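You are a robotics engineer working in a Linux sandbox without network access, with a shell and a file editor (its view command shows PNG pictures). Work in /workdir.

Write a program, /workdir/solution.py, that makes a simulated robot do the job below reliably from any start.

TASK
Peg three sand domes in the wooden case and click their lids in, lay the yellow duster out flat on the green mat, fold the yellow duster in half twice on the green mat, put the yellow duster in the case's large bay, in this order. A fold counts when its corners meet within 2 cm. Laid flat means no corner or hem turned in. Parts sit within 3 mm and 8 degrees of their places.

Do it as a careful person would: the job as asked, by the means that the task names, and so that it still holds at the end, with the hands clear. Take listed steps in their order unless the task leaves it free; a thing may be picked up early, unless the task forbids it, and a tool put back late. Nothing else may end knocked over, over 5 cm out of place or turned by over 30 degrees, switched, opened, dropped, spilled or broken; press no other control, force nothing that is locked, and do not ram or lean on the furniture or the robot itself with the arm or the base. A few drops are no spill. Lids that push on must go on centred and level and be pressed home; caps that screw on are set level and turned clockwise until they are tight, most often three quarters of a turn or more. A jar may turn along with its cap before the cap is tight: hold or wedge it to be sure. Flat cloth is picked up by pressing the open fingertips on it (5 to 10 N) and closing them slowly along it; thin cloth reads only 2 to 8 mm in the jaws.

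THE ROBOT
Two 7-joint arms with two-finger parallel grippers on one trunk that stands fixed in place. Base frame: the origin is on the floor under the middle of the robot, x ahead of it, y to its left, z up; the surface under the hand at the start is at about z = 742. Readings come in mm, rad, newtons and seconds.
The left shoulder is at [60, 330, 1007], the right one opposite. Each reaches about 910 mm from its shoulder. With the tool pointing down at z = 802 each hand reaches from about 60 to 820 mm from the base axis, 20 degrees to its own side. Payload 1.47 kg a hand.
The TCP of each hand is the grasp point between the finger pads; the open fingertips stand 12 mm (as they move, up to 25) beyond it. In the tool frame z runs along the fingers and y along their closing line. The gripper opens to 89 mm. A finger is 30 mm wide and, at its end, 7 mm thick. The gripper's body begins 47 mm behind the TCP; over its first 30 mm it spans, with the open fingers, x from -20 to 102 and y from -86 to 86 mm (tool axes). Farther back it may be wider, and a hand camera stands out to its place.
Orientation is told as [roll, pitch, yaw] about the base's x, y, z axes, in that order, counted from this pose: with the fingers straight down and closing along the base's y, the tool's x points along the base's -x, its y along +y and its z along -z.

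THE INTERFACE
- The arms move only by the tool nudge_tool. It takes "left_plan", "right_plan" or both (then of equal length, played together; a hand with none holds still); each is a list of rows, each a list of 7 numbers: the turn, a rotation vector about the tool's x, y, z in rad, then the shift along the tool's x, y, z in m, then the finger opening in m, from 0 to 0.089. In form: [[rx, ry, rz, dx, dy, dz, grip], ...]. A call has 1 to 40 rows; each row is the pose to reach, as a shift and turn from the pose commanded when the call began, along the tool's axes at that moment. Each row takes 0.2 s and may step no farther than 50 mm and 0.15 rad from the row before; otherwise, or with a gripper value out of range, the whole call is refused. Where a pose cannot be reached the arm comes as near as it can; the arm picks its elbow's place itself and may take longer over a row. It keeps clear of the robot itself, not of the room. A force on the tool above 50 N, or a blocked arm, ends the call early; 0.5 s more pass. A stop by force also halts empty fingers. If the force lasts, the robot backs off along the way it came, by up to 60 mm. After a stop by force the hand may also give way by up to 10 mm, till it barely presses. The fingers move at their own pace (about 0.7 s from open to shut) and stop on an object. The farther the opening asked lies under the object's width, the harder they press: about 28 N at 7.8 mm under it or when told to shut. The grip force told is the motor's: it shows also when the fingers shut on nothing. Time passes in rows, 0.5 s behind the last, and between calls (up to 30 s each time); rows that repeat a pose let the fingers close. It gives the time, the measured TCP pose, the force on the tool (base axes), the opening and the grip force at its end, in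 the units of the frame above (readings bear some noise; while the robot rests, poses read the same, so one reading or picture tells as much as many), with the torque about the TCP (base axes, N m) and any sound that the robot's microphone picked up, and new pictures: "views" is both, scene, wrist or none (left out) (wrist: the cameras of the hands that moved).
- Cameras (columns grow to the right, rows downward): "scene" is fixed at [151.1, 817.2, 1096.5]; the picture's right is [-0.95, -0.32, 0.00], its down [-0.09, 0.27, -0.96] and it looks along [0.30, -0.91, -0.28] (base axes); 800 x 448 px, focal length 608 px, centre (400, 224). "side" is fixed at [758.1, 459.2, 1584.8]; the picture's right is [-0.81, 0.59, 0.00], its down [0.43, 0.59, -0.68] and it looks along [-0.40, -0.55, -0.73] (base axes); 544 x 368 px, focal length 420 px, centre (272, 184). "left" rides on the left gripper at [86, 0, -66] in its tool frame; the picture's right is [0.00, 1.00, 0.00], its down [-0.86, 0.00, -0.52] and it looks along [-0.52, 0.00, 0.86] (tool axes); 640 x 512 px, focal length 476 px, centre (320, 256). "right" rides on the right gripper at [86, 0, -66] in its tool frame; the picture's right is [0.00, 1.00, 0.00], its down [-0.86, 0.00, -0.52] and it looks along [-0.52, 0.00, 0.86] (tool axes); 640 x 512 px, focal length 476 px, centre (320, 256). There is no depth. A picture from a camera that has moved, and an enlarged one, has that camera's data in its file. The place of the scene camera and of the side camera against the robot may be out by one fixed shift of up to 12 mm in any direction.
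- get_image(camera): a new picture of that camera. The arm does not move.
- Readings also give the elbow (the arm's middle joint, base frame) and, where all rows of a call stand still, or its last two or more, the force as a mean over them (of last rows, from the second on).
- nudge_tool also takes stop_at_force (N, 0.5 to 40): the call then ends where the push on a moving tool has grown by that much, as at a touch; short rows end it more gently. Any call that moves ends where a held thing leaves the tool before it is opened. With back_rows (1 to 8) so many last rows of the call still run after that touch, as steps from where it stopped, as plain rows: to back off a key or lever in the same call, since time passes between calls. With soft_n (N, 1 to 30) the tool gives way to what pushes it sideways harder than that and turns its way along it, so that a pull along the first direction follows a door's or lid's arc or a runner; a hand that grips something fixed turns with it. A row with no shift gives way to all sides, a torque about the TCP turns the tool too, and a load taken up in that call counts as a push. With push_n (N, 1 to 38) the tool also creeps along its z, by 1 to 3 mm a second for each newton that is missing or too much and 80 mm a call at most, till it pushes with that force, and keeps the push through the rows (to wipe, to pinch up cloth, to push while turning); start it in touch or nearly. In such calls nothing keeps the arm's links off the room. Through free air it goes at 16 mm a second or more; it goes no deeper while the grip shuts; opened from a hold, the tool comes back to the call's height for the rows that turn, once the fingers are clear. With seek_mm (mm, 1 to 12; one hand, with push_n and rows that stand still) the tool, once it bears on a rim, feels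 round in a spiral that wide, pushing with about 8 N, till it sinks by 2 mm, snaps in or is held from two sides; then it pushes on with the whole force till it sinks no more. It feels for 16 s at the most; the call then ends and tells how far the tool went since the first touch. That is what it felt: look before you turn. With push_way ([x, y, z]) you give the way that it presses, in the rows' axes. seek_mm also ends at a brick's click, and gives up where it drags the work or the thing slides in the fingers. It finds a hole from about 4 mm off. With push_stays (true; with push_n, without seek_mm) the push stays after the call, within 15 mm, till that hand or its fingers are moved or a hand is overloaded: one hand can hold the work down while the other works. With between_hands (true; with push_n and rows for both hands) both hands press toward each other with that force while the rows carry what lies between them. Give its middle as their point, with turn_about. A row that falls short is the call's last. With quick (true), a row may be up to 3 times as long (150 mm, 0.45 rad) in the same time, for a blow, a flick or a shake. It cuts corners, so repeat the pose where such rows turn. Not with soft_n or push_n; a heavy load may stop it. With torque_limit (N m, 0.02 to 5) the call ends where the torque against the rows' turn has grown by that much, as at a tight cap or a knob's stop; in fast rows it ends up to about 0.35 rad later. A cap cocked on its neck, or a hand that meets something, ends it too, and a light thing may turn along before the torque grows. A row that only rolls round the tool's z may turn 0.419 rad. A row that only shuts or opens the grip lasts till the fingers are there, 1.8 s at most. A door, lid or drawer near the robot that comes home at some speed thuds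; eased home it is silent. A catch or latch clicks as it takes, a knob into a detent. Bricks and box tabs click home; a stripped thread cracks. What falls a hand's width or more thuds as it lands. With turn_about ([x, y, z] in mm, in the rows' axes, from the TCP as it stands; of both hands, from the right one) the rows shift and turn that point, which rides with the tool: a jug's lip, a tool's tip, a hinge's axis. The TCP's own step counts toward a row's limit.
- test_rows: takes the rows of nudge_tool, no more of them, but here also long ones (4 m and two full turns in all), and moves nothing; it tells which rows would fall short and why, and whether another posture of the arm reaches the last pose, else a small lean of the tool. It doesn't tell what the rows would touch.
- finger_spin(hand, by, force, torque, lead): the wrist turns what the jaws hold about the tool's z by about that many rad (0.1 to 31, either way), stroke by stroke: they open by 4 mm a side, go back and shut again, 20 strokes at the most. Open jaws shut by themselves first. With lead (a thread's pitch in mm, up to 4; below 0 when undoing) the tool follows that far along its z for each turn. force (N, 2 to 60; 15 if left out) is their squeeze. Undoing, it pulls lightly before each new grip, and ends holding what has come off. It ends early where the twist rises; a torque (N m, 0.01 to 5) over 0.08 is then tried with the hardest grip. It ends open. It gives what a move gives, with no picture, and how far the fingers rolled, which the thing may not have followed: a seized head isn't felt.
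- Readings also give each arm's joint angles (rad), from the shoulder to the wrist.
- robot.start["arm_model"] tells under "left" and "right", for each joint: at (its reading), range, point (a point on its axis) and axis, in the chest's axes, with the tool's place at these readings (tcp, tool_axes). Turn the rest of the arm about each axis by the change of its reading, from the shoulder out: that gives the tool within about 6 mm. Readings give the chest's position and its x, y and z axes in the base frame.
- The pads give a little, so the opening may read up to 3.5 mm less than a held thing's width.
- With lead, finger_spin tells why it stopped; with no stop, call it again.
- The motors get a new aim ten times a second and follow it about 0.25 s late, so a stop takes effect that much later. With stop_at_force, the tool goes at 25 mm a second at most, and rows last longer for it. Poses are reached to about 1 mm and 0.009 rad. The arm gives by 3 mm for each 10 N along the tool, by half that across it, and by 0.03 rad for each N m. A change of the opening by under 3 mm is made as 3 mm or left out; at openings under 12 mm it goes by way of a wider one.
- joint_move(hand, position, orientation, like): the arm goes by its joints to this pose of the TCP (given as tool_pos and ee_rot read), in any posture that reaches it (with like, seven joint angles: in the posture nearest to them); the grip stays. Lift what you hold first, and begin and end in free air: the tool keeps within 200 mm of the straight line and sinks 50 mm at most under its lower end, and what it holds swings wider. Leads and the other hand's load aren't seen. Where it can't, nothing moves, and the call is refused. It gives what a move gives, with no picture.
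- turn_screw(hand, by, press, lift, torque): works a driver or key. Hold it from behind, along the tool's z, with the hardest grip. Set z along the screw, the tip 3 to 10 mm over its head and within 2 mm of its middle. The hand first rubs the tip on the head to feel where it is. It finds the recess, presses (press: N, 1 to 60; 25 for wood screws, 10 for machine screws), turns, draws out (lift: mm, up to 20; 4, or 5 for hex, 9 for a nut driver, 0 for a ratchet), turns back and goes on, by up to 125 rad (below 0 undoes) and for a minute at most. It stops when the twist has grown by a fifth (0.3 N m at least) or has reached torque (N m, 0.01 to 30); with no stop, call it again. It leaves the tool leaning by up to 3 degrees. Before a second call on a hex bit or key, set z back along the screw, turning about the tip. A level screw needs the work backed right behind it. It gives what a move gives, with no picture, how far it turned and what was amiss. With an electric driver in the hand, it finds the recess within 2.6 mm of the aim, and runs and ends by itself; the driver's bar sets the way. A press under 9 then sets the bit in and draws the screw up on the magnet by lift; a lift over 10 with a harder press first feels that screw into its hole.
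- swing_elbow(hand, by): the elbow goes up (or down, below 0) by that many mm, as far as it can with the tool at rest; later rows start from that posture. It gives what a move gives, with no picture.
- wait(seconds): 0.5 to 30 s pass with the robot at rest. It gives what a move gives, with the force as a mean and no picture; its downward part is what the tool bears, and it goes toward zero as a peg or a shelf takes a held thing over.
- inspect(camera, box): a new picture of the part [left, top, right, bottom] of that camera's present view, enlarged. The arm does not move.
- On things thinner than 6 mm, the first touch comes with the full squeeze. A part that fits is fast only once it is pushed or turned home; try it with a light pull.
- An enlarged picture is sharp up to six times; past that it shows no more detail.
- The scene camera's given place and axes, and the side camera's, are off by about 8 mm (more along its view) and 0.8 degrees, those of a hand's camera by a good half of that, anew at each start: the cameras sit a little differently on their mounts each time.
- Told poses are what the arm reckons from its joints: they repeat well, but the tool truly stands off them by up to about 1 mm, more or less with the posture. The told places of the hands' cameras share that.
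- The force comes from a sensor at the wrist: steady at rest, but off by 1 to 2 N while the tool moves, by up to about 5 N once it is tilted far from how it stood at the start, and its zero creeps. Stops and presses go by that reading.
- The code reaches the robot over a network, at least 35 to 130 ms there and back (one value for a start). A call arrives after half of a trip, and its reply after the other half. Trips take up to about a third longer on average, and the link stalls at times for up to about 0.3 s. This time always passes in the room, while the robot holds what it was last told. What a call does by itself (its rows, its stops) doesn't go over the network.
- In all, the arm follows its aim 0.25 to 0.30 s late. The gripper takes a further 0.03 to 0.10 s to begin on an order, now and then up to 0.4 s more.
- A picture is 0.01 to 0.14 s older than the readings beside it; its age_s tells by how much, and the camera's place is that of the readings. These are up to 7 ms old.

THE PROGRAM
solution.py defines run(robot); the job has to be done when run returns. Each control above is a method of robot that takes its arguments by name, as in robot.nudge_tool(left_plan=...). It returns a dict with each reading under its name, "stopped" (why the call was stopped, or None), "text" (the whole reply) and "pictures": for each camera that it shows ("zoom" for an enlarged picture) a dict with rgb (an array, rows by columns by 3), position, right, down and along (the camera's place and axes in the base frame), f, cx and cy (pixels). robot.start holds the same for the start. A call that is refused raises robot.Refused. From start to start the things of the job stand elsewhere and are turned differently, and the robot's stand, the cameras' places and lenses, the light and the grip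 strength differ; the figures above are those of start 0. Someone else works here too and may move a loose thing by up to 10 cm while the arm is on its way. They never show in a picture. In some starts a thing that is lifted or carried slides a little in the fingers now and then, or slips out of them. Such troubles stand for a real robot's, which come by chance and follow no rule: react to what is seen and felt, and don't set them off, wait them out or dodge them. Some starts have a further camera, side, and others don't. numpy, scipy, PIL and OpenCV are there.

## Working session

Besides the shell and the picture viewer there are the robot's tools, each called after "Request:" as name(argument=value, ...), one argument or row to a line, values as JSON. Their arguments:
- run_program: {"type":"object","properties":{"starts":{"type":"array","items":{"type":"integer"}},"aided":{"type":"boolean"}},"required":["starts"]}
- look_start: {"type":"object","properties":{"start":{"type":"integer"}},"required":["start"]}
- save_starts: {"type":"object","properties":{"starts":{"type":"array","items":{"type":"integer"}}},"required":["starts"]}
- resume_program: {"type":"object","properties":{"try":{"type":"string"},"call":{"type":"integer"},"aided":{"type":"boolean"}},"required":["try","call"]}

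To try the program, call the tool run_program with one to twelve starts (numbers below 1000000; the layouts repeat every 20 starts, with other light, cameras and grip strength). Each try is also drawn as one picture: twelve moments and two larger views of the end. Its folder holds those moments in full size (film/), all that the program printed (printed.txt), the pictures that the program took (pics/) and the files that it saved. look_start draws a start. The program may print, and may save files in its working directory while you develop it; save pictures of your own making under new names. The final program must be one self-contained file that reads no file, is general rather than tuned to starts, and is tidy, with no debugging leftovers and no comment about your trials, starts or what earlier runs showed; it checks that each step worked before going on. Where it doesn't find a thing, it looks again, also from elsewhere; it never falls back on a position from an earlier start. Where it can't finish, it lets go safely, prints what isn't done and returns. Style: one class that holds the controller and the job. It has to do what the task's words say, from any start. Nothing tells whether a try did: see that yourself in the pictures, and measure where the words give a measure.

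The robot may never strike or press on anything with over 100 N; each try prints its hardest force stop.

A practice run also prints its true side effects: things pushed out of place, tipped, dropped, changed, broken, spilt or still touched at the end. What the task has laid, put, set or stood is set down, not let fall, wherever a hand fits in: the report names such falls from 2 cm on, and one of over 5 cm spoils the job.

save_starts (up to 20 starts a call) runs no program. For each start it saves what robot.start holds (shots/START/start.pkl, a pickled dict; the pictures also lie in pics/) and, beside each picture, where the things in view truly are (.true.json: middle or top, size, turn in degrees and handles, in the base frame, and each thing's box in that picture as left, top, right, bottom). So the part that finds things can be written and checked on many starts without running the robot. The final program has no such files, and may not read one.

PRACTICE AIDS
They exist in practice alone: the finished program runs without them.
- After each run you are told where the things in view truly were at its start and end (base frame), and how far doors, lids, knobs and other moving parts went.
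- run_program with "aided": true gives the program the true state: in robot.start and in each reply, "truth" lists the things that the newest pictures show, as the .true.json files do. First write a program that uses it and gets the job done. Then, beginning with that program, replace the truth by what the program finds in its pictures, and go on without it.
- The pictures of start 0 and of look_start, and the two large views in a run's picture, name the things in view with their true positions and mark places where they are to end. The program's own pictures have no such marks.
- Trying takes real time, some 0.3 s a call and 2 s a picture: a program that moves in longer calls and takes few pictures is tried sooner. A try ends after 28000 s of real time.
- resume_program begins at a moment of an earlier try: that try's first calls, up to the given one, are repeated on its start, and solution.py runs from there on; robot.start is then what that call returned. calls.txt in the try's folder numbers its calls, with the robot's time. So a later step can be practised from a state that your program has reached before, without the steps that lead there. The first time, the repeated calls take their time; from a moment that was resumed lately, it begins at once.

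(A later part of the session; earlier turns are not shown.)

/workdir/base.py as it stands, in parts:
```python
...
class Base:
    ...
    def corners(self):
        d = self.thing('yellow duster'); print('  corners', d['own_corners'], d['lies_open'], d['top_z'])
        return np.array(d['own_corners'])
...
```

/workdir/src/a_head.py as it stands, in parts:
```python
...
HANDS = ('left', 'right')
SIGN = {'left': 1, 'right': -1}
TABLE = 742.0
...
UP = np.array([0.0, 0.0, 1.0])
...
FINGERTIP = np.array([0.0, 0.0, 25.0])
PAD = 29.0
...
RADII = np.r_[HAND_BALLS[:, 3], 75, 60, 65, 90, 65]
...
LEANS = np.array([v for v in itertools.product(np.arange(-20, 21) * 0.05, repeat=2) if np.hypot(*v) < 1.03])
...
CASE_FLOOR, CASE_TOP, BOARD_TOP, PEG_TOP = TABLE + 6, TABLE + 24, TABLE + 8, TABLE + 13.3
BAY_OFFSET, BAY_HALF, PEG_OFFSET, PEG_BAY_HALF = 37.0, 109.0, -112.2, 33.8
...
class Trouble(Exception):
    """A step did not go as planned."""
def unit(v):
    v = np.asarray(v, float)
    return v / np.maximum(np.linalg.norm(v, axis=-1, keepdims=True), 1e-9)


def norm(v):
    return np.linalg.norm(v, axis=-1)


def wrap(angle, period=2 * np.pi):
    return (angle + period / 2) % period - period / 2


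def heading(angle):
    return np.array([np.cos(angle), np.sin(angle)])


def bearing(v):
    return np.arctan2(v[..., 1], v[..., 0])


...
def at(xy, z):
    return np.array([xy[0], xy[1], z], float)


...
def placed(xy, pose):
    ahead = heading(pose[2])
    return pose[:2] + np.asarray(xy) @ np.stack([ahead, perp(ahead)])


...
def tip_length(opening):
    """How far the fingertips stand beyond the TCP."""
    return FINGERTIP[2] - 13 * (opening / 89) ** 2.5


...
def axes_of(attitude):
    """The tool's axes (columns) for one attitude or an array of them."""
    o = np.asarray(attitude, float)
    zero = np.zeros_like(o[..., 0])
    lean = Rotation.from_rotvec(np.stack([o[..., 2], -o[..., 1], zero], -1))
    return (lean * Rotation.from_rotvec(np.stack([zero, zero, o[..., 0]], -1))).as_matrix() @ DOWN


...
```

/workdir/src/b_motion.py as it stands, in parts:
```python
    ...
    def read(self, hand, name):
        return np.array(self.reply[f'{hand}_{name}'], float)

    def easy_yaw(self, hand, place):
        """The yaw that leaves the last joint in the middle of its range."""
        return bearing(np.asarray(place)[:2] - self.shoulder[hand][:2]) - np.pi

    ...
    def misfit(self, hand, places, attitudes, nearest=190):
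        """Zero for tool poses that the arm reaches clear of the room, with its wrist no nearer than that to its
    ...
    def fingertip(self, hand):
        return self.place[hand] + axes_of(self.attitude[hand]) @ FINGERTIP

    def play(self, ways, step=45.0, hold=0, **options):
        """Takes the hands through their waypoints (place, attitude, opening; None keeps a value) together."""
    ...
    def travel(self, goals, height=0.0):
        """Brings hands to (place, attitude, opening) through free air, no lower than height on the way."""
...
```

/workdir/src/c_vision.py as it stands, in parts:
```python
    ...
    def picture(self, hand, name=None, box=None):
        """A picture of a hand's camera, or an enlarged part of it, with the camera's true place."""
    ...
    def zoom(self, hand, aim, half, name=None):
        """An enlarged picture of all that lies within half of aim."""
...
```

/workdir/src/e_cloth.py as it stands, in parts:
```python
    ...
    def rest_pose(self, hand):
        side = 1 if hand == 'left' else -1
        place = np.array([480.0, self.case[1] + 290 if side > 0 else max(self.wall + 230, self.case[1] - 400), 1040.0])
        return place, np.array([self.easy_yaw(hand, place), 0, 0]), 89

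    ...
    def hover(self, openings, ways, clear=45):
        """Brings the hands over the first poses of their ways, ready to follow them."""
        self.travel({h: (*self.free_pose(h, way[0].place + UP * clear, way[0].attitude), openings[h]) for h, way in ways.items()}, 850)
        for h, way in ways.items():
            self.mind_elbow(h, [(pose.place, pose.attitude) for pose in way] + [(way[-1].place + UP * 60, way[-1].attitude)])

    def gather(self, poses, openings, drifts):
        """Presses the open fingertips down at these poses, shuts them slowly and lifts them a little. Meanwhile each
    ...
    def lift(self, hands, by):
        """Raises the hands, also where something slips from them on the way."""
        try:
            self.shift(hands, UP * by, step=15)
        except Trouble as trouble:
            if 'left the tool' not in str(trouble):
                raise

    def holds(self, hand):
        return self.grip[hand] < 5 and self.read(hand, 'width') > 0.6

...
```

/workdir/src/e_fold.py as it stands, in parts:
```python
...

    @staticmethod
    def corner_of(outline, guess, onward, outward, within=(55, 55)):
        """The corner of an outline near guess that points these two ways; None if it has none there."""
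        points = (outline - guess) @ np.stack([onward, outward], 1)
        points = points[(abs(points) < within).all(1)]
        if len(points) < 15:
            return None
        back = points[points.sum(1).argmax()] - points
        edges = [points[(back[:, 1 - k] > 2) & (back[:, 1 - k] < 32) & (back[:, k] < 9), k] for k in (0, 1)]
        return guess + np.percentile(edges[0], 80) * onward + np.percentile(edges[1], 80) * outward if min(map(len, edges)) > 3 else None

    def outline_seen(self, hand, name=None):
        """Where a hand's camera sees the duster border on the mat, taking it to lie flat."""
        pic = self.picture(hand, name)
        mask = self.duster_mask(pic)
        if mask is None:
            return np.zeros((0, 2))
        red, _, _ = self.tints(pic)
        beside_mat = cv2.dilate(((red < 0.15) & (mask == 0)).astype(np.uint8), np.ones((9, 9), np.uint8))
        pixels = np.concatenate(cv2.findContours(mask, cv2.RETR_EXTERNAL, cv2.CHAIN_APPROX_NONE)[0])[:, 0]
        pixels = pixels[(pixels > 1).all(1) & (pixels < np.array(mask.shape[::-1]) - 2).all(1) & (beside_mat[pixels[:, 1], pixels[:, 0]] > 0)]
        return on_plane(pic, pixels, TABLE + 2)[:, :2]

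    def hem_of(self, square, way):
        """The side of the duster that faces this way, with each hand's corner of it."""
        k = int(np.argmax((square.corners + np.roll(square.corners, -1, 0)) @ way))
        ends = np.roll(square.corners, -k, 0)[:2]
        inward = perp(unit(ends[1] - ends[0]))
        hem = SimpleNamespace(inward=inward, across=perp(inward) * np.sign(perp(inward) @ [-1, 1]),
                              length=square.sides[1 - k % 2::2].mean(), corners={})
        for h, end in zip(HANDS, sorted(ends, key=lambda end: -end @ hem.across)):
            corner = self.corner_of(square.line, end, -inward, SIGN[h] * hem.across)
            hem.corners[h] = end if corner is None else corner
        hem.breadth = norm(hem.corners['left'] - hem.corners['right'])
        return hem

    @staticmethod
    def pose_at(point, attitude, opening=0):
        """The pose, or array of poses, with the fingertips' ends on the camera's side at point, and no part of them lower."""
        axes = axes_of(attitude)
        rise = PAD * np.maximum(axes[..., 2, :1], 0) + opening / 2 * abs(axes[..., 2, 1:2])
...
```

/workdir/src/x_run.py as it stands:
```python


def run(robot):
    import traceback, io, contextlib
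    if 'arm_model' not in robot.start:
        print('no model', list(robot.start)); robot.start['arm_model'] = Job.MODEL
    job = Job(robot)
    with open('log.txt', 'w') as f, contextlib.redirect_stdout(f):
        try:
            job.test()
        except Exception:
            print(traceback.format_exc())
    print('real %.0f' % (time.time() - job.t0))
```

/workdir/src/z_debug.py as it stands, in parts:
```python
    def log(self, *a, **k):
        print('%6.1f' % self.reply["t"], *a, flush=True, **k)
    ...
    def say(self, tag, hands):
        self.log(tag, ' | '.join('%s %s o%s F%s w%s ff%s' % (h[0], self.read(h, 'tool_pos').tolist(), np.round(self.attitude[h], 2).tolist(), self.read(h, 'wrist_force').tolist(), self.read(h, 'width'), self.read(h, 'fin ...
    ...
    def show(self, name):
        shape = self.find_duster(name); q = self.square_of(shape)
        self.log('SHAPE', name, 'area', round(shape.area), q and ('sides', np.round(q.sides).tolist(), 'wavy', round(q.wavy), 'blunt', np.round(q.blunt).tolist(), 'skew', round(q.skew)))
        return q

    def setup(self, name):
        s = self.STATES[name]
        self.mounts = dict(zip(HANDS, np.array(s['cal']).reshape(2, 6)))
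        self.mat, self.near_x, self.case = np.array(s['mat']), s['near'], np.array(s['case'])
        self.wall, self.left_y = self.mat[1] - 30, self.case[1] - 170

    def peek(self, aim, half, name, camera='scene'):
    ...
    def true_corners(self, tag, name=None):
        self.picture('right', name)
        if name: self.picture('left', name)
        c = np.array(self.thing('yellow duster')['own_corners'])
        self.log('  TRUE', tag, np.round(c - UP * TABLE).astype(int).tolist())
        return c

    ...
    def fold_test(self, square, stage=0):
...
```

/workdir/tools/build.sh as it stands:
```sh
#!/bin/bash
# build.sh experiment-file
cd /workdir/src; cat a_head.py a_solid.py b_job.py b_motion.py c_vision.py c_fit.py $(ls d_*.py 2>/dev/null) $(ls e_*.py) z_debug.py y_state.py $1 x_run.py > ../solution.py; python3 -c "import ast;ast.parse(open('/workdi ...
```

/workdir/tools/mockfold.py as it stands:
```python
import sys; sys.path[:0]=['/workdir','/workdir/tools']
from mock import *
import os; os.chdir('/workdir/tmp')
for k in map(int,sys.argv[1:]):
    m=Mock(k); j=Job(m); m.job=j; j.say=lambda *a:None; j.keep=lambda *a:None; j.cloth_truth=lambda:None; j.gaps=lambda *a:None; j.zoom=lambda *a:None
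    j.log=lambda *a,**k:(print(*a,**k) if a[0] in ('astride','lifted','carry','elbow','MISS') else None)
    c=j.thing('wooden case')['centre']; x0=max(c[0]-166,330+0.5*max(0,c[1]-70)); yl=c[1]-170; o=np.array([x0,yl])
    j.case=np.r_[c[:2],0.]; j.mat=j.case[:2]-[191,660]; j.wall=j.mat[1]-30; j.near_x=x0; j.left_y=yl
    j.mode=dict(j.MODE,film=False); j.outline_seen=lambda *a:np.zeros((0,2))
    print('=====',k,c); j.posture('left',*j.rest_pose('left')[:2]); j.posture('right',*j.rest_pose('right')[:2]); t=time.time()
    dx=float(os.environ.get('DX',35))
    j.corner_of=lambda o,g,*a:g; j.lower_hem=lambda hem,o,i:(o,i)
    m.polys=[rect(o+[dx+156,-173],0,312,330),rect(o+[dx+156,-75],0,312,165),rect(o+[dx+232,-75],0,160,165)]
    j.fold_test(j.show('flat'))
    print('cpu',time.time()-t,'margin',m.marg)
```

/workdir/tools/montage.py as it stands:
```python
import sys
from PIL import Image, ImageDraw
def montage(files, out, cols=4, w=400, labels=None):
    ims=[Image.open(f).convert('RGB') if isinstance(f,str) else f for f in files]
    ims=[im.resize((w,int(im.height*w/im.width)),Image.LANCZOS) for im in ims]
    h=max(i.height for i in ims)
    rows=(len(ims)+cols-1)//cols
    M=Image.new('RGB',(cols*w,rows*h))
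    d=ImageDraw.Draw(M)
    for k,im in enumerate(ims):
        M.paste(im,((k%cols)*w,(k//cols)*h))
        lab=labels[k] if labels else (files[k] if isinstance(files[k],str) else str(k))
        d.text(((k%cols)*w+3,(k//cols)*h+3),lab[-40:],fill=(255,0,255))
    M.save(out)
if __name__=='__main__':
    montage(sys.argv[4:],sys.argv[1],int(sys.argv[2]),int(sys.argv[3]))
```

```bash
cd /workdir; python3 - <<'E'
p='src/e_fold.py'; s=open(p).read()
a=s.index('    @staticmethod\n    def pose_at(')
s=s[:a]+'''    @staticmethod
    def pose_at(hand, point, attitude, opening=0):
        """The pose, or array of poses, with the fingertips' inner ends at point, and no part of them lower.
        These are the ends on the camera's side for the left hand, and the others for the right."""
        axes = axes_of(attitude)
        rise = PAD * np.maximum(SIGN[hand] * axes[..., 2, :1], 0) + opening / 2 * abs(axes[..., 2, 1:2])
        return SimpleNamespace(place=point - axes @ [SIGN[hand] * PAD / 2, 0, tip_length(opening)] + UP * rise, attitude=attitude)

    def facing(self, hand, place, way):
        """The yaw that turns the fingertips' inner ends this way, or the nearest that the wrist allows."""
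        easy = self.easy_yaw(hand, place)
        return easy + np.clip(wrap(bearing(-SIGN[hand] * way) - easy), -2.7, 2.7)

    def astride(self, hand, corner, into, depth, opening):
        """The most upright pose with a fingertip on either side of a corner, their inner ends lowest."""
        yaw = self.facing(hand, corner, into)
        attitudes = np.c_[np.full(13, yaw), np.outer(np.linspace(0.08, 0.68, 13), SIGN[hand] * heading(yaw))]
        places = self.pose_at(hand, at(corner + into * depth, TABLE), attitudes, opening).place
        lack = self.misfit(hand, places, attitudes)
        k = np.argmin(lack + np.arange(13))
        self.log('astride', hand, np.round(attitudes[k], 2), round(lack[k]))  #dbg
        if lack[k] > 12:
            raise Trouble('a corner is out of reach')
        return SimpleNamespace(place=places[k], attitude=attitudes[k])

    def leanings(self, hand, points, ridge):
        """The fifty most upright attitudes in which a hand passes through points with its pads along ridge."""
        attitudes = np.c_[np.full(len(LEANS[::2]), self.facing(hand, points[-1], ridge)), LEANS[::2]]
        poses = self.pose_at(hand, np.tile(points, (len(attitudes), 1)), np.repeat(attitudes, len(points), 0))
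        lack = self.misfit(hand, poses.place + UP * 10, poses.attitude).reshape(len(attitudes), -1).max(1)
        cost = (attitudes[:, 1:] ** 2).sum(1) + lack / 15
        best = np.argsort(cost)[:150]
        balls = self.arm(hand, poses.place, poses.attitude).balls.reshape(len(attitudes), len(points), -1, 3)
        return attitudes[best], cost[best], balls[best]

    def stance(self, corners, inward, way, turn):
        """How both hands follow a way, given as (how far inward, how high) from two corners, with their pads turned
        by so much from inward towards each other: as upright as they can, clear of each other and the room."""
        across = unit(corners['left'] - corners['right'])
        points = {h: np.array([at(corners[h] - SIGN[h] * across * self.mode['held'] + inward * u, z) for u, z in way]) for h in HANDS}
        (left, left_cost, a), (right, right_cost, b) = (
            self.leanings(h, points[h], inward * np.cos(turn) - SIGN[h] * across * np.sin(turn)) for h in HANDS)
        gap = (norm(a[:, None, -1, :, None] - b[None, :, -1, None]) - RADII[:, None] - RADII).min((2, 3))
        cost = left_cost[:, None] + right_cost + np.maximum(10 - gap, 0) / 20
        i, k = np.unravel_index(cost.argmin(), cost.shape)
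        self.log('stance cost %.2f gap %.0f' % (cost[i, k], gap[i, k]), np.round([left[i], right[k]], 2).tolist())  #dbg
        return {h: [self.pose_at(h, point, attitude) for point in points[h]] for h, attitude in zip(HANDS, (left[i], right[k]))}

    def carry(self, ways, **options):
        self.play({h: [(pose.place, pose.attitude, None) for pose in way] for h, way in ways.items()}, **options)
        if not all(self.holds(h) for h in ways):
            raise Trouble('the duster slipped')

    def take_corner(self, hand, hem, grips, onward):
        """Squeezes all layers of a hem's corner up between the fingers, standing so that the hand can go onward."""
        corner, outward = hem.corners[hand], SIGN[hand] * hem.across
        into = unit(hem.inward - outward)
        for depth, opening in grips:
            pose = self.astride(hand, corner, into, depth, opening)
            self.hover({hand: opening}, {hand: [pose] + onward}, 35)
            seen = self.corner_of(self.outline_seen(hand, 'astride'), corner, -hem.inward, outward, (40, 40))
            self.log('corner', hand, depth, opening, np.round(corner), None if seen is None else np.round(seen))  #dbg
            if seen is not None:
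                pose.place, corner = pose.place + at(seen - corner, 0), seen
            self.gather({hand: pose}, {hand: opening}, {hand: at(into, 0) * self.mode['drift']})
            if self.mode['film']: self.true_corners('pinched'); self.zoom(hand, self.fingertip(hand), 50, 'pinched')  #dbg
            if self.holds(hand):
                return
        raise Trouble('a corner was missed')

    def lean_away(self, hand, away, by):
        """Leans a hand about its fingertips so that its wrist moves this way."""
        attitude = np.r_[self.attitude[hand][0], -away * by]
        self.play({hand: [(self.fingertip(hand) - axes_of(attitude) @ FINGERTIP, attitude, None)]})

    def set_free(self, hands, opening):
        """Opens the hands where they are, and lifts them."""
        self.say('end', hands)  #dbg
        if self.mode['film']: self.true_corners('end'); [self.zoom(h, self.fingertip(h), 50, 'end') for h in hands]  #dbg
        self.play({h: [(self.place[h] + UP * opening / 2 * abs(axes_of(self.attitude[h])[2, 1]), None, opening)] for h in hands}, hold=3)
        if self.mode['film']: self.true_corners('open'); [self.zoom(h, self.fingertip(h), 50, 'open') for h in hands]  #dbg
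        self.lift(hands, 45)
        self.travel({'left': self.rest_pose('left')})

    def fold(self, square, way, limit, grips):
        """Lifts the hem that faces this way over onto the opposite one, aiming at the corners that the hands see there.
        The duster is first drawn that way where the crease would lie short of the limit."""
        hem, held = self.hem_of(square, way), self.mode['short']
        half, arm = hem.length / 2, hem.length / 2 - held
        drawn = max(limit - (np.mean(list(hem.corners.values()), 0) + hem.inward * half) @ way, 0)
        goal = {h: corner - hem.inward * drawn for h, corner in self.hem_of(square, -way).corners.items()}
        rise = [(-half - 55, TABLE + arm + 5)] if drawn else [(-half - 0.75 * arm, TABLE + 0.5 * arm), (-half - 0.4 * arm, TABLE + 0.8 * arm)]
        last = np.pi / 2 + self.mode['turn']
        legs = [(rise, np.pi / 2), ([(-half + 0.1 * arm, TABLE + 0.9 * arm), (-half + 0.5 * arm, TABLE + 0.75 * arm)], np.pi / 2),
                ([(-held - 30, TABLE + 62)], np.pi / 2), ([(-held - 6, TABLE + 32)], last), ([(-held, TABLE + 10)], last)]
        first = self.stance(hem.corners, hem.inward, [(held, TABLE + 30)], np.pi / 3)
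        stances = [first] + [self.stance(goal, hem.inward, *leg) for leg in legs]
        if self.mode['film']: self.true_corners('before')  #dbg
        self.travel({'right': self.rest_pose('right')}, 860)
        for h in HANDS:
            self.take_corner(h, hem, grips, [pose for stance in stances for pose in stance[h]])
            if h == 'left':
                self.lean_away(h, hem.across, 0.2)
        self.carry(first, step=20)
        for k, leg in enumerate(legs):
            if k in (2, 3):
                seen = {h: self.corner_of(self.outline_seen(h, 'corner'), goal[h], hem.inward, SIGN[h] * hem.across, (40, 35)) for h in HANDS}
                self.log('corners', {h: np.round(goal[h]).tolist() for h in HANDS}, {h: None if seen[h] is None else np.round(seen[h]).tolist() for h in HANDS})  #dbg
                goal = {h: goal[h] if seen[h] is None else seen[h] for h in HANDS}
            self.carry(self.stance(goal, hem.inward, *leg), step=25 if k < 3 else 14, hold=int(k > 0))
            self.say('leg', HANDS)  #dbg
            if self.mode['film'] and k in (0, 2): self.true_corners('leg'); self.peek(at(sum(goal.values()) / 2 - hem.inward * 100, TABLE + 50), 160, 'leg')  #dbg
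        self.set_free(HANDS, 40)

    def stow(self, square):
        """Hangs the folded duster by its four corners and lays it in the bay from the opposite corner on."""
        hem, held = self.hem_of(square, heading(self.case[2])), 1.4 * self.mode['short']
        goal = placed([BAY_OFFSET + hem.length / 2, -hem.breadth / 2], self.case)
        into, across, length = unit(hem.inward + hem.across), heading(self.case[2] + 0.75 * np.pi), np.hypot(hem.length, hem.breadth)
        hang = length - held

        def way(corner, ridge, stations):
            points = [at(corner + ridge * u, CASE_FLOOR + z) for u, z in stations]
            return [self.pose_at('right', point, self.leanings('right', point[None], ridge)[0][0]) for point in points]

        legs = [way(hem.corners['right'], into, [(held + 25, 75), (held + 80, 160), (held + 120, hang + 55)]),
                way(goal, across, [(length - 40, hang + 60)]), way(goal, across, [(length - 15, hang + 10), (length - 45, hang - 20)]),
                way(goal, across, [(held + 85, hang - 65), (held + 35, 70), (held + 6, 30), (held, 14)])]
        if self.mode['film']: self.true_corners('before')  #dbg
        self.take_corner('right', hem, self.mode['grips4'], sum(legs, []))
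        for leg, step in zip(legs, (25, 25, 15, 15)):
            self.carry({'right': leg}, step=step, hold=2)
            if self.mode['film']: self.true_corners('leg'); self.peek(self.fingertip('right') - UP * 60, 150, 'leg')  #dbg
        self.set_free(['right'], 40)
'''
open(p,'w').write(s)
E
cat > src/x_scoop.py <<'E'

    MODE = dict(film=True, tuck=5, rise=3, grips1=[(33, 44), (36, 50), (26, 78)], grips2=[(20, 66), (24, 74), (28, 82)], grips4=[(30, 84), (36, 88)], held=29, short=25, turn=0.78, drift=0.35)

    def test(self):
        self.setup('021_start33')
        self.mode = dict(self.MODE)
        self.picture('left')
        self.fold_test(self.show('flat'), 0)
E
sed -i "s/a\[0\] in ('astride','lifted','carry','elbow','MISS')/a[0][:6] in ('astrid','stance','elbow','MISS')/" tools/mockfold.py
tools/build.sh x_scoop.py; python3 tools/mockfold.py 13 6 | uniq
```

```text
===== 13 [490.0, 50.0, 754.0]
stance cost 0.01 gap 14 [[-3.67, 0.05, -0.05], [-2.62, 0.0, 0.0]]
stance cost 0.01 gap 15 [[-3.14, 0.05, -0.05], [-3.14, 0.0, 0.0]]
stance cost 0.03 gap 13 [[-3.14, 0.05, -0.15], [-3.14, 0.05, 0.05]]
stance cost 0.03 gap 12 [[-3.14, 0.05, -0.15], [-3.14, 0.05, 0.05]]
stance cost 0.03 gap 12 [[-2.36, 0.05, -0.15], [-3.92, 0.05, 0.05]]
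stance cost 0.02 gap 10 [[-2.36, 0.1, -0.1], [-3.92, 0.0, 0.0]]
astride left [-3.93 -0.06  0.06] 0
astride right [-2.36  0.06  0.06] 0
stance cost 0.01 gap 15 [[-3.14, 0.05, -0.05], [-3.14, 0.0, 0.0]]
stance cost 0.03 gap 13 [[-3.14, 0.05, -0.15], [-3.14, 0.05, 0.05]]
stance cost 0.03 gap 12 [[-3.14, 0.05, -0.15], [-3.14, 0.05, 0.05]]
stance cost 0.03 gap 12 [[-2.36, 0.05, -0.15], [-3.92, 0.05, 0.05]]
stance cost 0.02 gap 10 [[-2.36, 0.1, -0.1], [-3.92, 0.0, 0.0]]
   GAP -10 [ 380. -264.  825.] [ 658. -267.  822.] {}
stance cost 0.02 gap 10 [[-4.19, 0.0, -0.1], [-5.24, 0.05, 0.05]]
stance cost 0.07 gap 11 [[-4.71, 0.05, -0.15], [-4.71, 0.0, 0.2]]
stance cost 0.05 gap 31 [[-5.49, 0.15, -0.15], [-3.93, 0.0, 0.0]]
stance cost 0.05 gap 29 [[-5.49, 0.2, -0.1], [-3.93, 0.0, 0.0]]
astride left [-3.93 -0.06  0.06] 0
astride right [-5.5  -0.06 -0.06] 0
stance cost 0.07 gap 11 [[-4.71, 0.05, -0.15], [-4.71, 0.0, 0.2]]
stance cost 0.05 gap 31 [[-5.49, 0.15, -0.15], [-3.93, 0.0, 0.0]]
stance cost 0.05 gap 29 [[-5.49, 0.2, -0.1], [-3.93, 0.0, 0.0]]
astride right [-3.93  0.06 -0.06] 0
cpu 7.053730487823486 margin 262.24544193797294
===== 6 [440.0, 0.0, 754.0]
stance cost 0.01 gap 10 [[-3.67, 0.05, -0.05], [-2.62, 0.05, 0.05]]
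stance cost 0.01 gap 10 [[-3.14, 0.0, -0.1], [-3.14, 0.0, 0.0]]
stance cost 0.06 gap 10 [[-3.14, 0.0, -0.2], [-3.14, 0.0, 0.1]]
stance cost 0.06 gap 11 [[-3.14, 0.1, -0.2], [-3.14, 0.0, 0.1]]
stance cost 0.05 gap 10 [[-2.36, 0.0, -0.2], [-3.92, 0.0, 0.1]]
stance cost 0.04 gap 10 [[-2.36, 0.05, -0.15], [-3.92, 0.0, 0.1]]
astride left [-3.93 -0.06  0.06] 0
astride right [-2.36  0.06  0.06] 0
stance cost 0.01 gap 10 [[-3.14, 0.0, -0.1], [-3.14, 0.0, 0.0]]
stance cost 0.06 gap 10 [[-3.14, 0.0, -0.2], [-3.14, 0.0, 0.1]]
stance cost 0.06 gap 11 [[-3.14, 0.1, -0.2], [-3.14, 0.0, 0.1]]
stance cost 0.05 gap 10 [[-2.36, 0.0, -0.2], [-3.92, 0.0, 0.1]]
stance cost 0.04 gap 10 [[-2.36, 0.05, -0.15], [-3.92, 0.0, 0.1]]
   GAP -9 [ 381. -313.  826.] [ 658. -319.  824.] {}
stance cost 0.02 gap 10 [[-4.19, 0.0, -0.1], [-5.24, 0.05, 0.05]]
stance cost 0.07 gap 11 [[-4.71, 0.05, -0.15], [-4.71, 0.0, 0.2]]
stance cost 0.07 gap 11 [[-4.71, 0.1, -0.2], [-4.71, -0.1, 0.1]]
stance cost 0.09 gap 12 [[-4.71, 0.15, -0.25], [-4.71, 0.05, 0.05]]
stance cost 0.13 gap 45 [[-5.49, 0.2, -0.3], [-3.93, 0.0, 0.0]]
stance cost 0.15 gap 47 [[-5.49, 0.25, -0.3], [-3.93, 0.0, 0.0]]
astride left [-3.93 -0.06  0.06] 0
astride right [-5.5  -0.06 -0.06] 0
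stance cost 0.07 gap 11 [[-4.71, 0.05, -0.15], [-4.71, 0.0, 0.2]]
stance cost 0.07 gap 11 [[-4.71, 0.1, -0.2], [-4.71, -0.1, 0.1]]
stance cost 0.09 gap 12 [[-4.71, 0.15, -0.25], [-4.71, 0.05, 0.05]]
stance cost 0.13 gap 45 [[-5.49, 0.2, -0.3], [-3.93, 0.0, 0.0]]
stance cost 0.15 gap 47 [[-5.49, 0.25, -0.3], [-3.93, 0.0, 0.0]]
astride right [-3.93  0.06 -0.06] 0
cpu 5.335630416870117 margin 309.46085166739357
```

```bash
cd /workdir; sed -i 's/np.maximum(10 - gap, 0) \/ 20/np.maximum(18 - gap, 0) \/ 20/' src/e_fold.py; tools/build.sh x_scoop.py; python3 tools/mockfold.py 13 | grep -v "stance\|astride"
```

```text
===== 13 [490.0, 50.0, 754.0]
cpu 6.669516324996948 margin 268.4083396611032
```

Request:
resume_program(
  try="021_start33",
  call=65,
  aided=true,
)

```text
start 33: the program ran to its end; ended at 265 s after 128 calls; force stops 0; side effects: none; picture: runs/037_start33/film.png
truly, at the start (base frame, mm): collared sand dome middle [369.0, 291.0, 768.0], turned 6.0 degrees; collared sand dome middle [368.0, 217.0, 768.0], turned -101.0 degrees; collared sand dome middle [553.0, 291.0, 768.0], turned 117.0 degrees; cast lid middle [561.0, 212.0, 749.0], turned 26.0 degrees; cast lid middle [471.0, 174.0, 748.0], turned -125.0 degrees; cast lid middle [434.0, 319.0, 748.0], turned 56.0 degrees; yellow duster middle [544.0, -340.0, 763.0], its own corners [[526.0, -365.0, 743.0], [427.0, -418.0, 757.0], [511.0, -357.0, 796.0], [676.0, -335.0, 744.0]], 28% lying open; green mat top [691.0, 10.0, 742.0], turned -90.0 degrees; case's large bay top [527.0, 50.0, 748.0], turned -90.0 degrees; dome board middle [455.0, 250.0, 746.0], turned -90.0 degrees; wooden case middle [490.0, 50.0, 754.0], turned -90.0 degrees
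truly, at the end (base frame, mm): collared sand dome middle [369.0, 291.0, 768.0], turned 6.0 degrees; collared sand dome middle [368.0, 217.0, 768.0], turned -101.0 degrees; collared sand dome middle [553.0, 291.0, 768.0], turned 117.0 degrees; cast lid middle [561.0, 212.0, 749.0], turned 26.0 degrees; cast lid middle [471.0, 174.0, 748.0], turned -125.0 degrees; cast lid middle [434.0, 319.0, 748.0], turned 56.0 degrees; yellow duster middle [484.0, 50.0, 765.0], its own corners [[592.0, -17.0, 749.0], [415.0, -30.0, 768.0], [473.0, 68.0, 749.0], [590.0, -10.0, 764.0]], 22% lying open; green mat top [691.0, 10.0, 742.0], turned -90.0 degrees; case's large bay top [527.0, 50.0, 748.0], turned -90.0 degrees; wooden case middle [490.0, 50.0, 754.0], turned -90.0 degrees; dome board middle [455.0, 250.0, 746.0], turned -90.0 degrees
real 602
```

```bash
cd /workdir; d=$(ls -d runs/*_start33 | tail -1); echo $d; grep -v "PIC\|cost\|astride" $d/log.txt | cut -c1-230; ls $d/ | grep png | tr '\n' ' '
```

```text
runs/037_start33
 125.9   TRUE corners [[688, -514, 743], [376, -509, 746], [376, -180, 748], [687, -178, 744]] open 1.0 top 751.0 dist [312, 329, 311, 336, 457, 454]
 125.9 SHAPE flat area 103607 ('sides', [314.0, 333.0, 312.0, 330.0], 'wavy', 3, 'blunt', [0.0, 3.0, 2.0, 4.0], 'skew', 7)
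 125.9   TRUE before [[688, -514, 1], [376, -509, 4], [376, -180, 6], [687, -178, 2]]
 132.8 corner left 33 44 [ 375. -177.] [ 372. -178.]
 135.9 press l [387.3, -192.9, 767.8] o[-3.93, -0.05, 0.05] F[-0.9, 1.9, 8.5] w44.4 ff1.8
 138.9 shut l [392.1, -198.2, 769.1] o[-3.93, -0.05, 0.05] F[0.3, -0.1, 3.9] w3.1 ff22.8
 139.9 lifted l [392.2, -196.8, 790.2] o[-3.93, -0.06, 0.06] F[0.1, -0.2, -0.8] w3.1 ff22.9
 139.9   TRUE pinched [[689, -513, 1], [373, -503, 1], [390, -195, 40], [677, -175, 2]]
 143.9 corner right 33 44 [ 687. -177.] [ 676. -173.]
 146.7 press r [662.4, -186.4, 768.0] o[-2.36, 0.05, 0.06] F[-1.9, -0.2, 6.9] w44.8 ff1.2
 149.6 shut r [657.0, -190.9, 769.3] o[-2.35, 0.06, 0.05] F[-1.3, 0.9, 3.8] w2.4 ff20.1
 150.6 lifted r [655.8, -192.2, 791.4] o[-2.36, 0.05, 0.05] F[-0.9, 0.3, 0.0] w2.4 ff20.1
 150.6   TRUE pinched [[697, -494, 1], [380, -502, 1], [385, -194, 40], [670, -179, 27]]
 154.8 leg l [391.5, -59.3, 914.4] o[-3.16, 0.06, -0.05] F[6.0, -0.1, 0.0] w2.8 ff22.7 | r [673.5, -63.3, 912.1] o[-3.15, 0.05, 0.05] F[-6.1, 0.0, -0.4] w2.4 ff20.0
 154.8   TRUE leg [[676, -284, 1], [363, -269, 1], [389, -60, 165], [692, -62, 146]]
 157.7 leg l [390.7, -179.3, 873.6] o[-3.14, 0.05, -0.15] F[6.7, -0.1, 0.2] w2.8 ff22.1 | r [672.8, -190.2, 873.8] o[-3.15, 0.1, 0.1] F[-7.6, 0.4, 0.0] w2.4 ff19.9
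 157.7 corners {'left': [375.0, -280.0], 'right': [690.0, -284.0]} {'left': [362.0, -270.0], 'right': [676.0, -283.0]}
 160.2 leg l [376.1, -212.3, 829.4] o[-3.18, 0.05, -0.15] F[7.5, -0.4, 0.4] w2.8 ff22.0 | r [660.4, -229.3, 828.9] o[-3.18, 0.05, 0.05] F[-8.1, 0.6, -0.1] w2.4 ff19.9
 160.2   TRUE leg [[676, -285, 1], [363, -270, 1], [373, -213, 80], [678, -229, 62]]
 160.2 corners {'left': [362.0, -270.0], 'right': [676.0, -283.0]} {'left': [362.0, -270.0], 'right': [676.0, -284.0]}
 163.8 leg l [378.9, -246.0, 798.8] o[-2.39, 0.05, -0.15] F[6.8, -0.4, 0.2] w3.1 ff22.6 | r [656.2, -263.0, 798.7] o[-3.95, 0.05, 0.05] F[-7.7, 0.4, 0.3] w2.8 ff20.9
 165.4 leg l [377.6, -254.4, 778.2] o[-2.4, 0.1, -0.1] F[6.6, 0.0, 2.0] w3.1 ff22.2 | r [656.5, -269.5, 776.7] o[-3.95, 0.05, 0.05] F[-7.2, 0.7, 0.2] w2.8 ff20.7
 165.4 end l [377.6, -254.4, 778.2] o[-2.4, 0.1, -0.1] F[6.6, 0.0, 2.0] w3.1 ff22.2 | r [656.5, -269.5, 776.7] o[-3.95, 0.05, 0.05] F[-7.2, 0.7, 0.2] w2.8 ff20.7
 165.4   TRUE end [[670, -283, 1], [360, -270, 1], [376, -258, 29], [667, -277, 4]]
 167.6 short left 6.8 0.013 []
 167.6   TRUE open [[672, -285, 1], [360, -270, 1], [372, -247, 23], [661, -261, 32]]
 174.8   TRUE corners [[672, -285, 743], [360, -270, 743], [373, -246, 764], [661, -266, 775]] open 0.44 top 775.0 dist [312, 34, 288, 38, 302, 302]
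 174.8 SHAPE fold1 area 45306 ('sides', [312.0, 157.0, 317.0, 133.0], 'wavy', 12, 'blunt', [1.0, 1.0, 14.0, 1.0], 'skew', 16)
 174.8 GAPS fold1 [[156, -18, 1], [-156, -3, 1], [-144, 21, 22], [144, 1, 33]] near [39.0, 34.0, 34.0, 39.0] max 312
 174.8   TRUE before [[672, -285, 1], [360, -270, 1], [373, -246, 22], [661, -266, 33]]
 181.6 corner left 20 66 [ 366. -135.] [ 362. -131.]
 184.6 press l [367.1, -136.2, 762.3] o[-3.98, -0.05, 0.06] F[-1.8, 2.7, 8.6] w66.8 ff2.2
 188.2 shut l [373.4, -144.5, 767.8] o[-3.99, -0.05, 0.06] F[-0.5, -0.8, 1.6] w2.8 ff19.9
 189.3 lifted l [374.5, -143.2, 790.8] o[-3.98, -0.05, 0.06] F[0.3, 0.5, -0.6] w2.8 ff20.9
 189.3   TRUE pinched [[673, -284, 1], [357, -264, 1], [372, -244, 25], [660, -264, 35]]
 193.7 corner right 20 66 [ 359. -270.] [ 356. -264.]
 197.2 press r [362.2, -259.9, 762.3] o[-5.56, -0.06, -0.05] F[-1.9, -2.0, 7.8] w66.8 ff1.7
 201.1 shut r [369.6, -252.0, 768.6] o[-5.55, -0.06, -0.06] F[0.3, 1.7, 1.6] w2.4 ff16.1
 202.1 lifted r [369.2, -251.5, 793.4] o[-5.55, -0.06, -0.06] F[-0.2, 0.4, -0.4] w2.1 ff16.7
 202.1   TRUE pinched [[663, -287, 1], [356, -251, 2], [379, -237, 49], [650, -271, 35]]
 206.9 leg l [475.6, -133.3, 876.1] o[-4.8, -0.05, -0.35] F[-1.0, -0.9, 0.3] w2.4 ff20.8 | r [464.8, -264.8, 874.7] o[-4.8, -0.05, 0.25] F[-0.9, 0.4, 0.1] w2.1 ff16.9
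 206.9   TRUE leg [[663, -288, 1], [441, -150, 20], [482, -241, 143], [650, -274, 34]]
 209.9 leg l [593.5, -140.0, 868.9] o[-4.8, -0.05, -0.35] F[-0.8, -0.9, -0.1] w2.4 ff20.8 | r [583.0, -270.8, 867.9] o[-4.8, -0.05, 0.25] F[-1.1, 0.4, -0.2] w2.1 ff16.7
 209.9 corners {'left': [685.0, -139.0], 'right': [672.0, -284.0]} {'left': [679.0, -140.0], 'right': [663.0, -287.0]}
 212.4 leg l [624.4, -143.6, 832.2] o[-4.82, -0.05, -0.35] F[-1.3, -0.7, 0.4] w2.4 ff20.1 | r [607.0, -275.4, 831.1] o[-4.82, 0.1, 0.2] F[-0.5, 0.4, 0.2] w2.1 ff17.0
 212.4   TRUE leg [[663, -288, 1], [569, -152, 21], [629, -250, 99], [650, -282, 27]]
 212.4 corners {'left': [679.0, -140.0], 'right': [663.0, -287.0]} {'left': [678.0, -139.0], 'right': [663.0, -288.0]}
 216.3 leg l [649.9, -151.8, 798.1] o[-5.57, 0.2, -0.2] F[-1.0, -0.6, 0.8] w2.4 ff20.2 | r [644.5, -268.5, 798.7] o[-4.01, 0.0, 0.0] F[-0.3, 0.5, -0.1] w2.1 ff16.1
 217.9 leg l [655.5, -152.0, 775.8] o[-5.57, 0.2, -0.2] F[-0.8, -0.2, 1.4] w2.4 ff19.5 | r [649.9, -268.9, 777.4] o[-4.01, 0.0, 0.0] F[-0.9, 0.9, 1.4] w2.1 ff17.0
 217.9 end l [655.5, -152.0, 775.8] o[-5.57, 0.2, -0.2] F[-0.8, -0.2, 1.4] w2.4 ff19.5 | r [649.9, -268.9, 777.4] o[-4.01, 0.0, 0.0] F[-0.9, 0.9, 1.4] w2.1 ff17.0
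 217.9   TRUE end [[663, -288, 1], [575, -153, 20], [643, -240, 43], [654, -283, 6]]
 220.2   TRUE open [[661, -290, 1], [578, -154, 19], [679, -224, 7], [648, -293, 7]]
 228.4   TRUE corners [[661, -290, 743], [578, -153, 761], [679, -224, 749], [652, -285, 756]] open 0.2 top 783.0 dist [161, 124, 67, 16, 68, 151]
 228.4 SHAPE fold2 area 20566 ('sides', [139.0, 151.0, 130.0, 153.0], 'wavy', 6, 'blunt', [1.0, 6.0, 6.0, 2.0], 'skew', 6)
 228.4 GAPS fold2 [[18, -52, 1], [-64, 85, 19], [36, 14, 7], [10, -47, 14]] near [17.0, 124.0, 67.0, 17.0] max 161
 228.4   TRUE before [[661, -290, 1], [578, -153, 19], [679, -224, 7], [652, -285, 14]]
 231.9 corner right 30 84 [ 658. -300.] [ 660. -295.]
 235.3 press r [651.8, -281.6, 758.0] o[-4.09, 0.05, -0.06] F[-5.3, 0.2, 10.6] w81.9 ff6.2
 239.4 shut r [642.7, -270.0, 768.1] o[-4.1, 0.06, -0.06] F[0.2, -1.3, 3.1] w3.8 ff20.2
 240.5 lifted r [641.4, -269.4, 791.4] o[-4.09, 0.05, -0.06] F[-0.5, 0.3, -0.8] w3.8 ff20.3
 240.5   TRUE pinched [[649, -278, 32], [577, -152, 17], [677, -220, 33], [641, -267, 34]]
 244.3   TRUE leg [[584, -194, 240], [581, -198, 1], [555, -130, 1], [577, -182, 243]]
 248.2   TRUE leg [[493, 73, 245], [417, -35, 25], [473, 68, 7], [484, 83, 248]]
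 251.1   TRUE leg [[497, 69, 165], [415, -30, 25], [473, 68, 7], [488, 79, 168]]
 255.9   TRUE leg [[586, -20, 27], [415, -30, 26], [473, 68, 7], [577, -10, 30]]
 255.9 end r [578.3, -13.6, 786.8] o[-3.93, 0.0, 0.0] F[-0.5, 0.2, -0.2] w3.5 ff20.5
 255.9   TRUE end [[586, -20, 27], [415, -30, 26], [473, 68, 7], [577, -10, 30]]
 258.7   TRUE open [[592, -17, 7], [415, -30, 26], [473, 68, 7], [589, -8, 24]]
 264.8 GAPS bay [[74, -20, 7], [-102, -33, 26], [-44, 65, 7], [72, -13, 22]] near [17.0, 115.0, 115.0, 17.0] max 178
film.png p01_flat_right.png p02_astride_left.png p03_pinched_left.png p04_astride_right.png p05_pinched_right.png p06_leg.png p07_corner_left.png p08_corner_right.png p09_leg.png p10_corner_left.png p11_corner_right.png p12_end_left.png p13_end_right.png p14_open_left.png p15_open_right.png p16_fold1_right.png p17_astride_left.png p18_pinched_left.png p19_astride_right.png p20_pinched_right.png p21_leg.png p22_corner_left.png p23_corner_right.png p24_leg.png p25_corner_left.png p26_corner_right.png p27_end_left.png p28_end_right.png p29_open_left.png p30_open_right.png p31_fold2_right.png p32_zoom2_right.png p33_astride_right.png p34_pinched_right.png p35_leg.png p36_leg.png p37_leg.png p38_leg.png p39_end_right.png p40_open_right.png p41_bay_left.png 
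```

```bash
cd /workdir; d=runs/037_start33; python3 tools/montage.py tmp/m.png 4 480 $d/p06*.png $d/p09*.png $d/p10*.png $d/p11*.png $d/p12*.png $d/p13*.png $d/p14*.png $d/p15*.png $d/p16*.png $d/p18*.png $d/p20*.png $d/p21*.png $d/p27*.png $d/p29*.png $d/p32*.png $d/p41*.png
```

```text
(no output)
```

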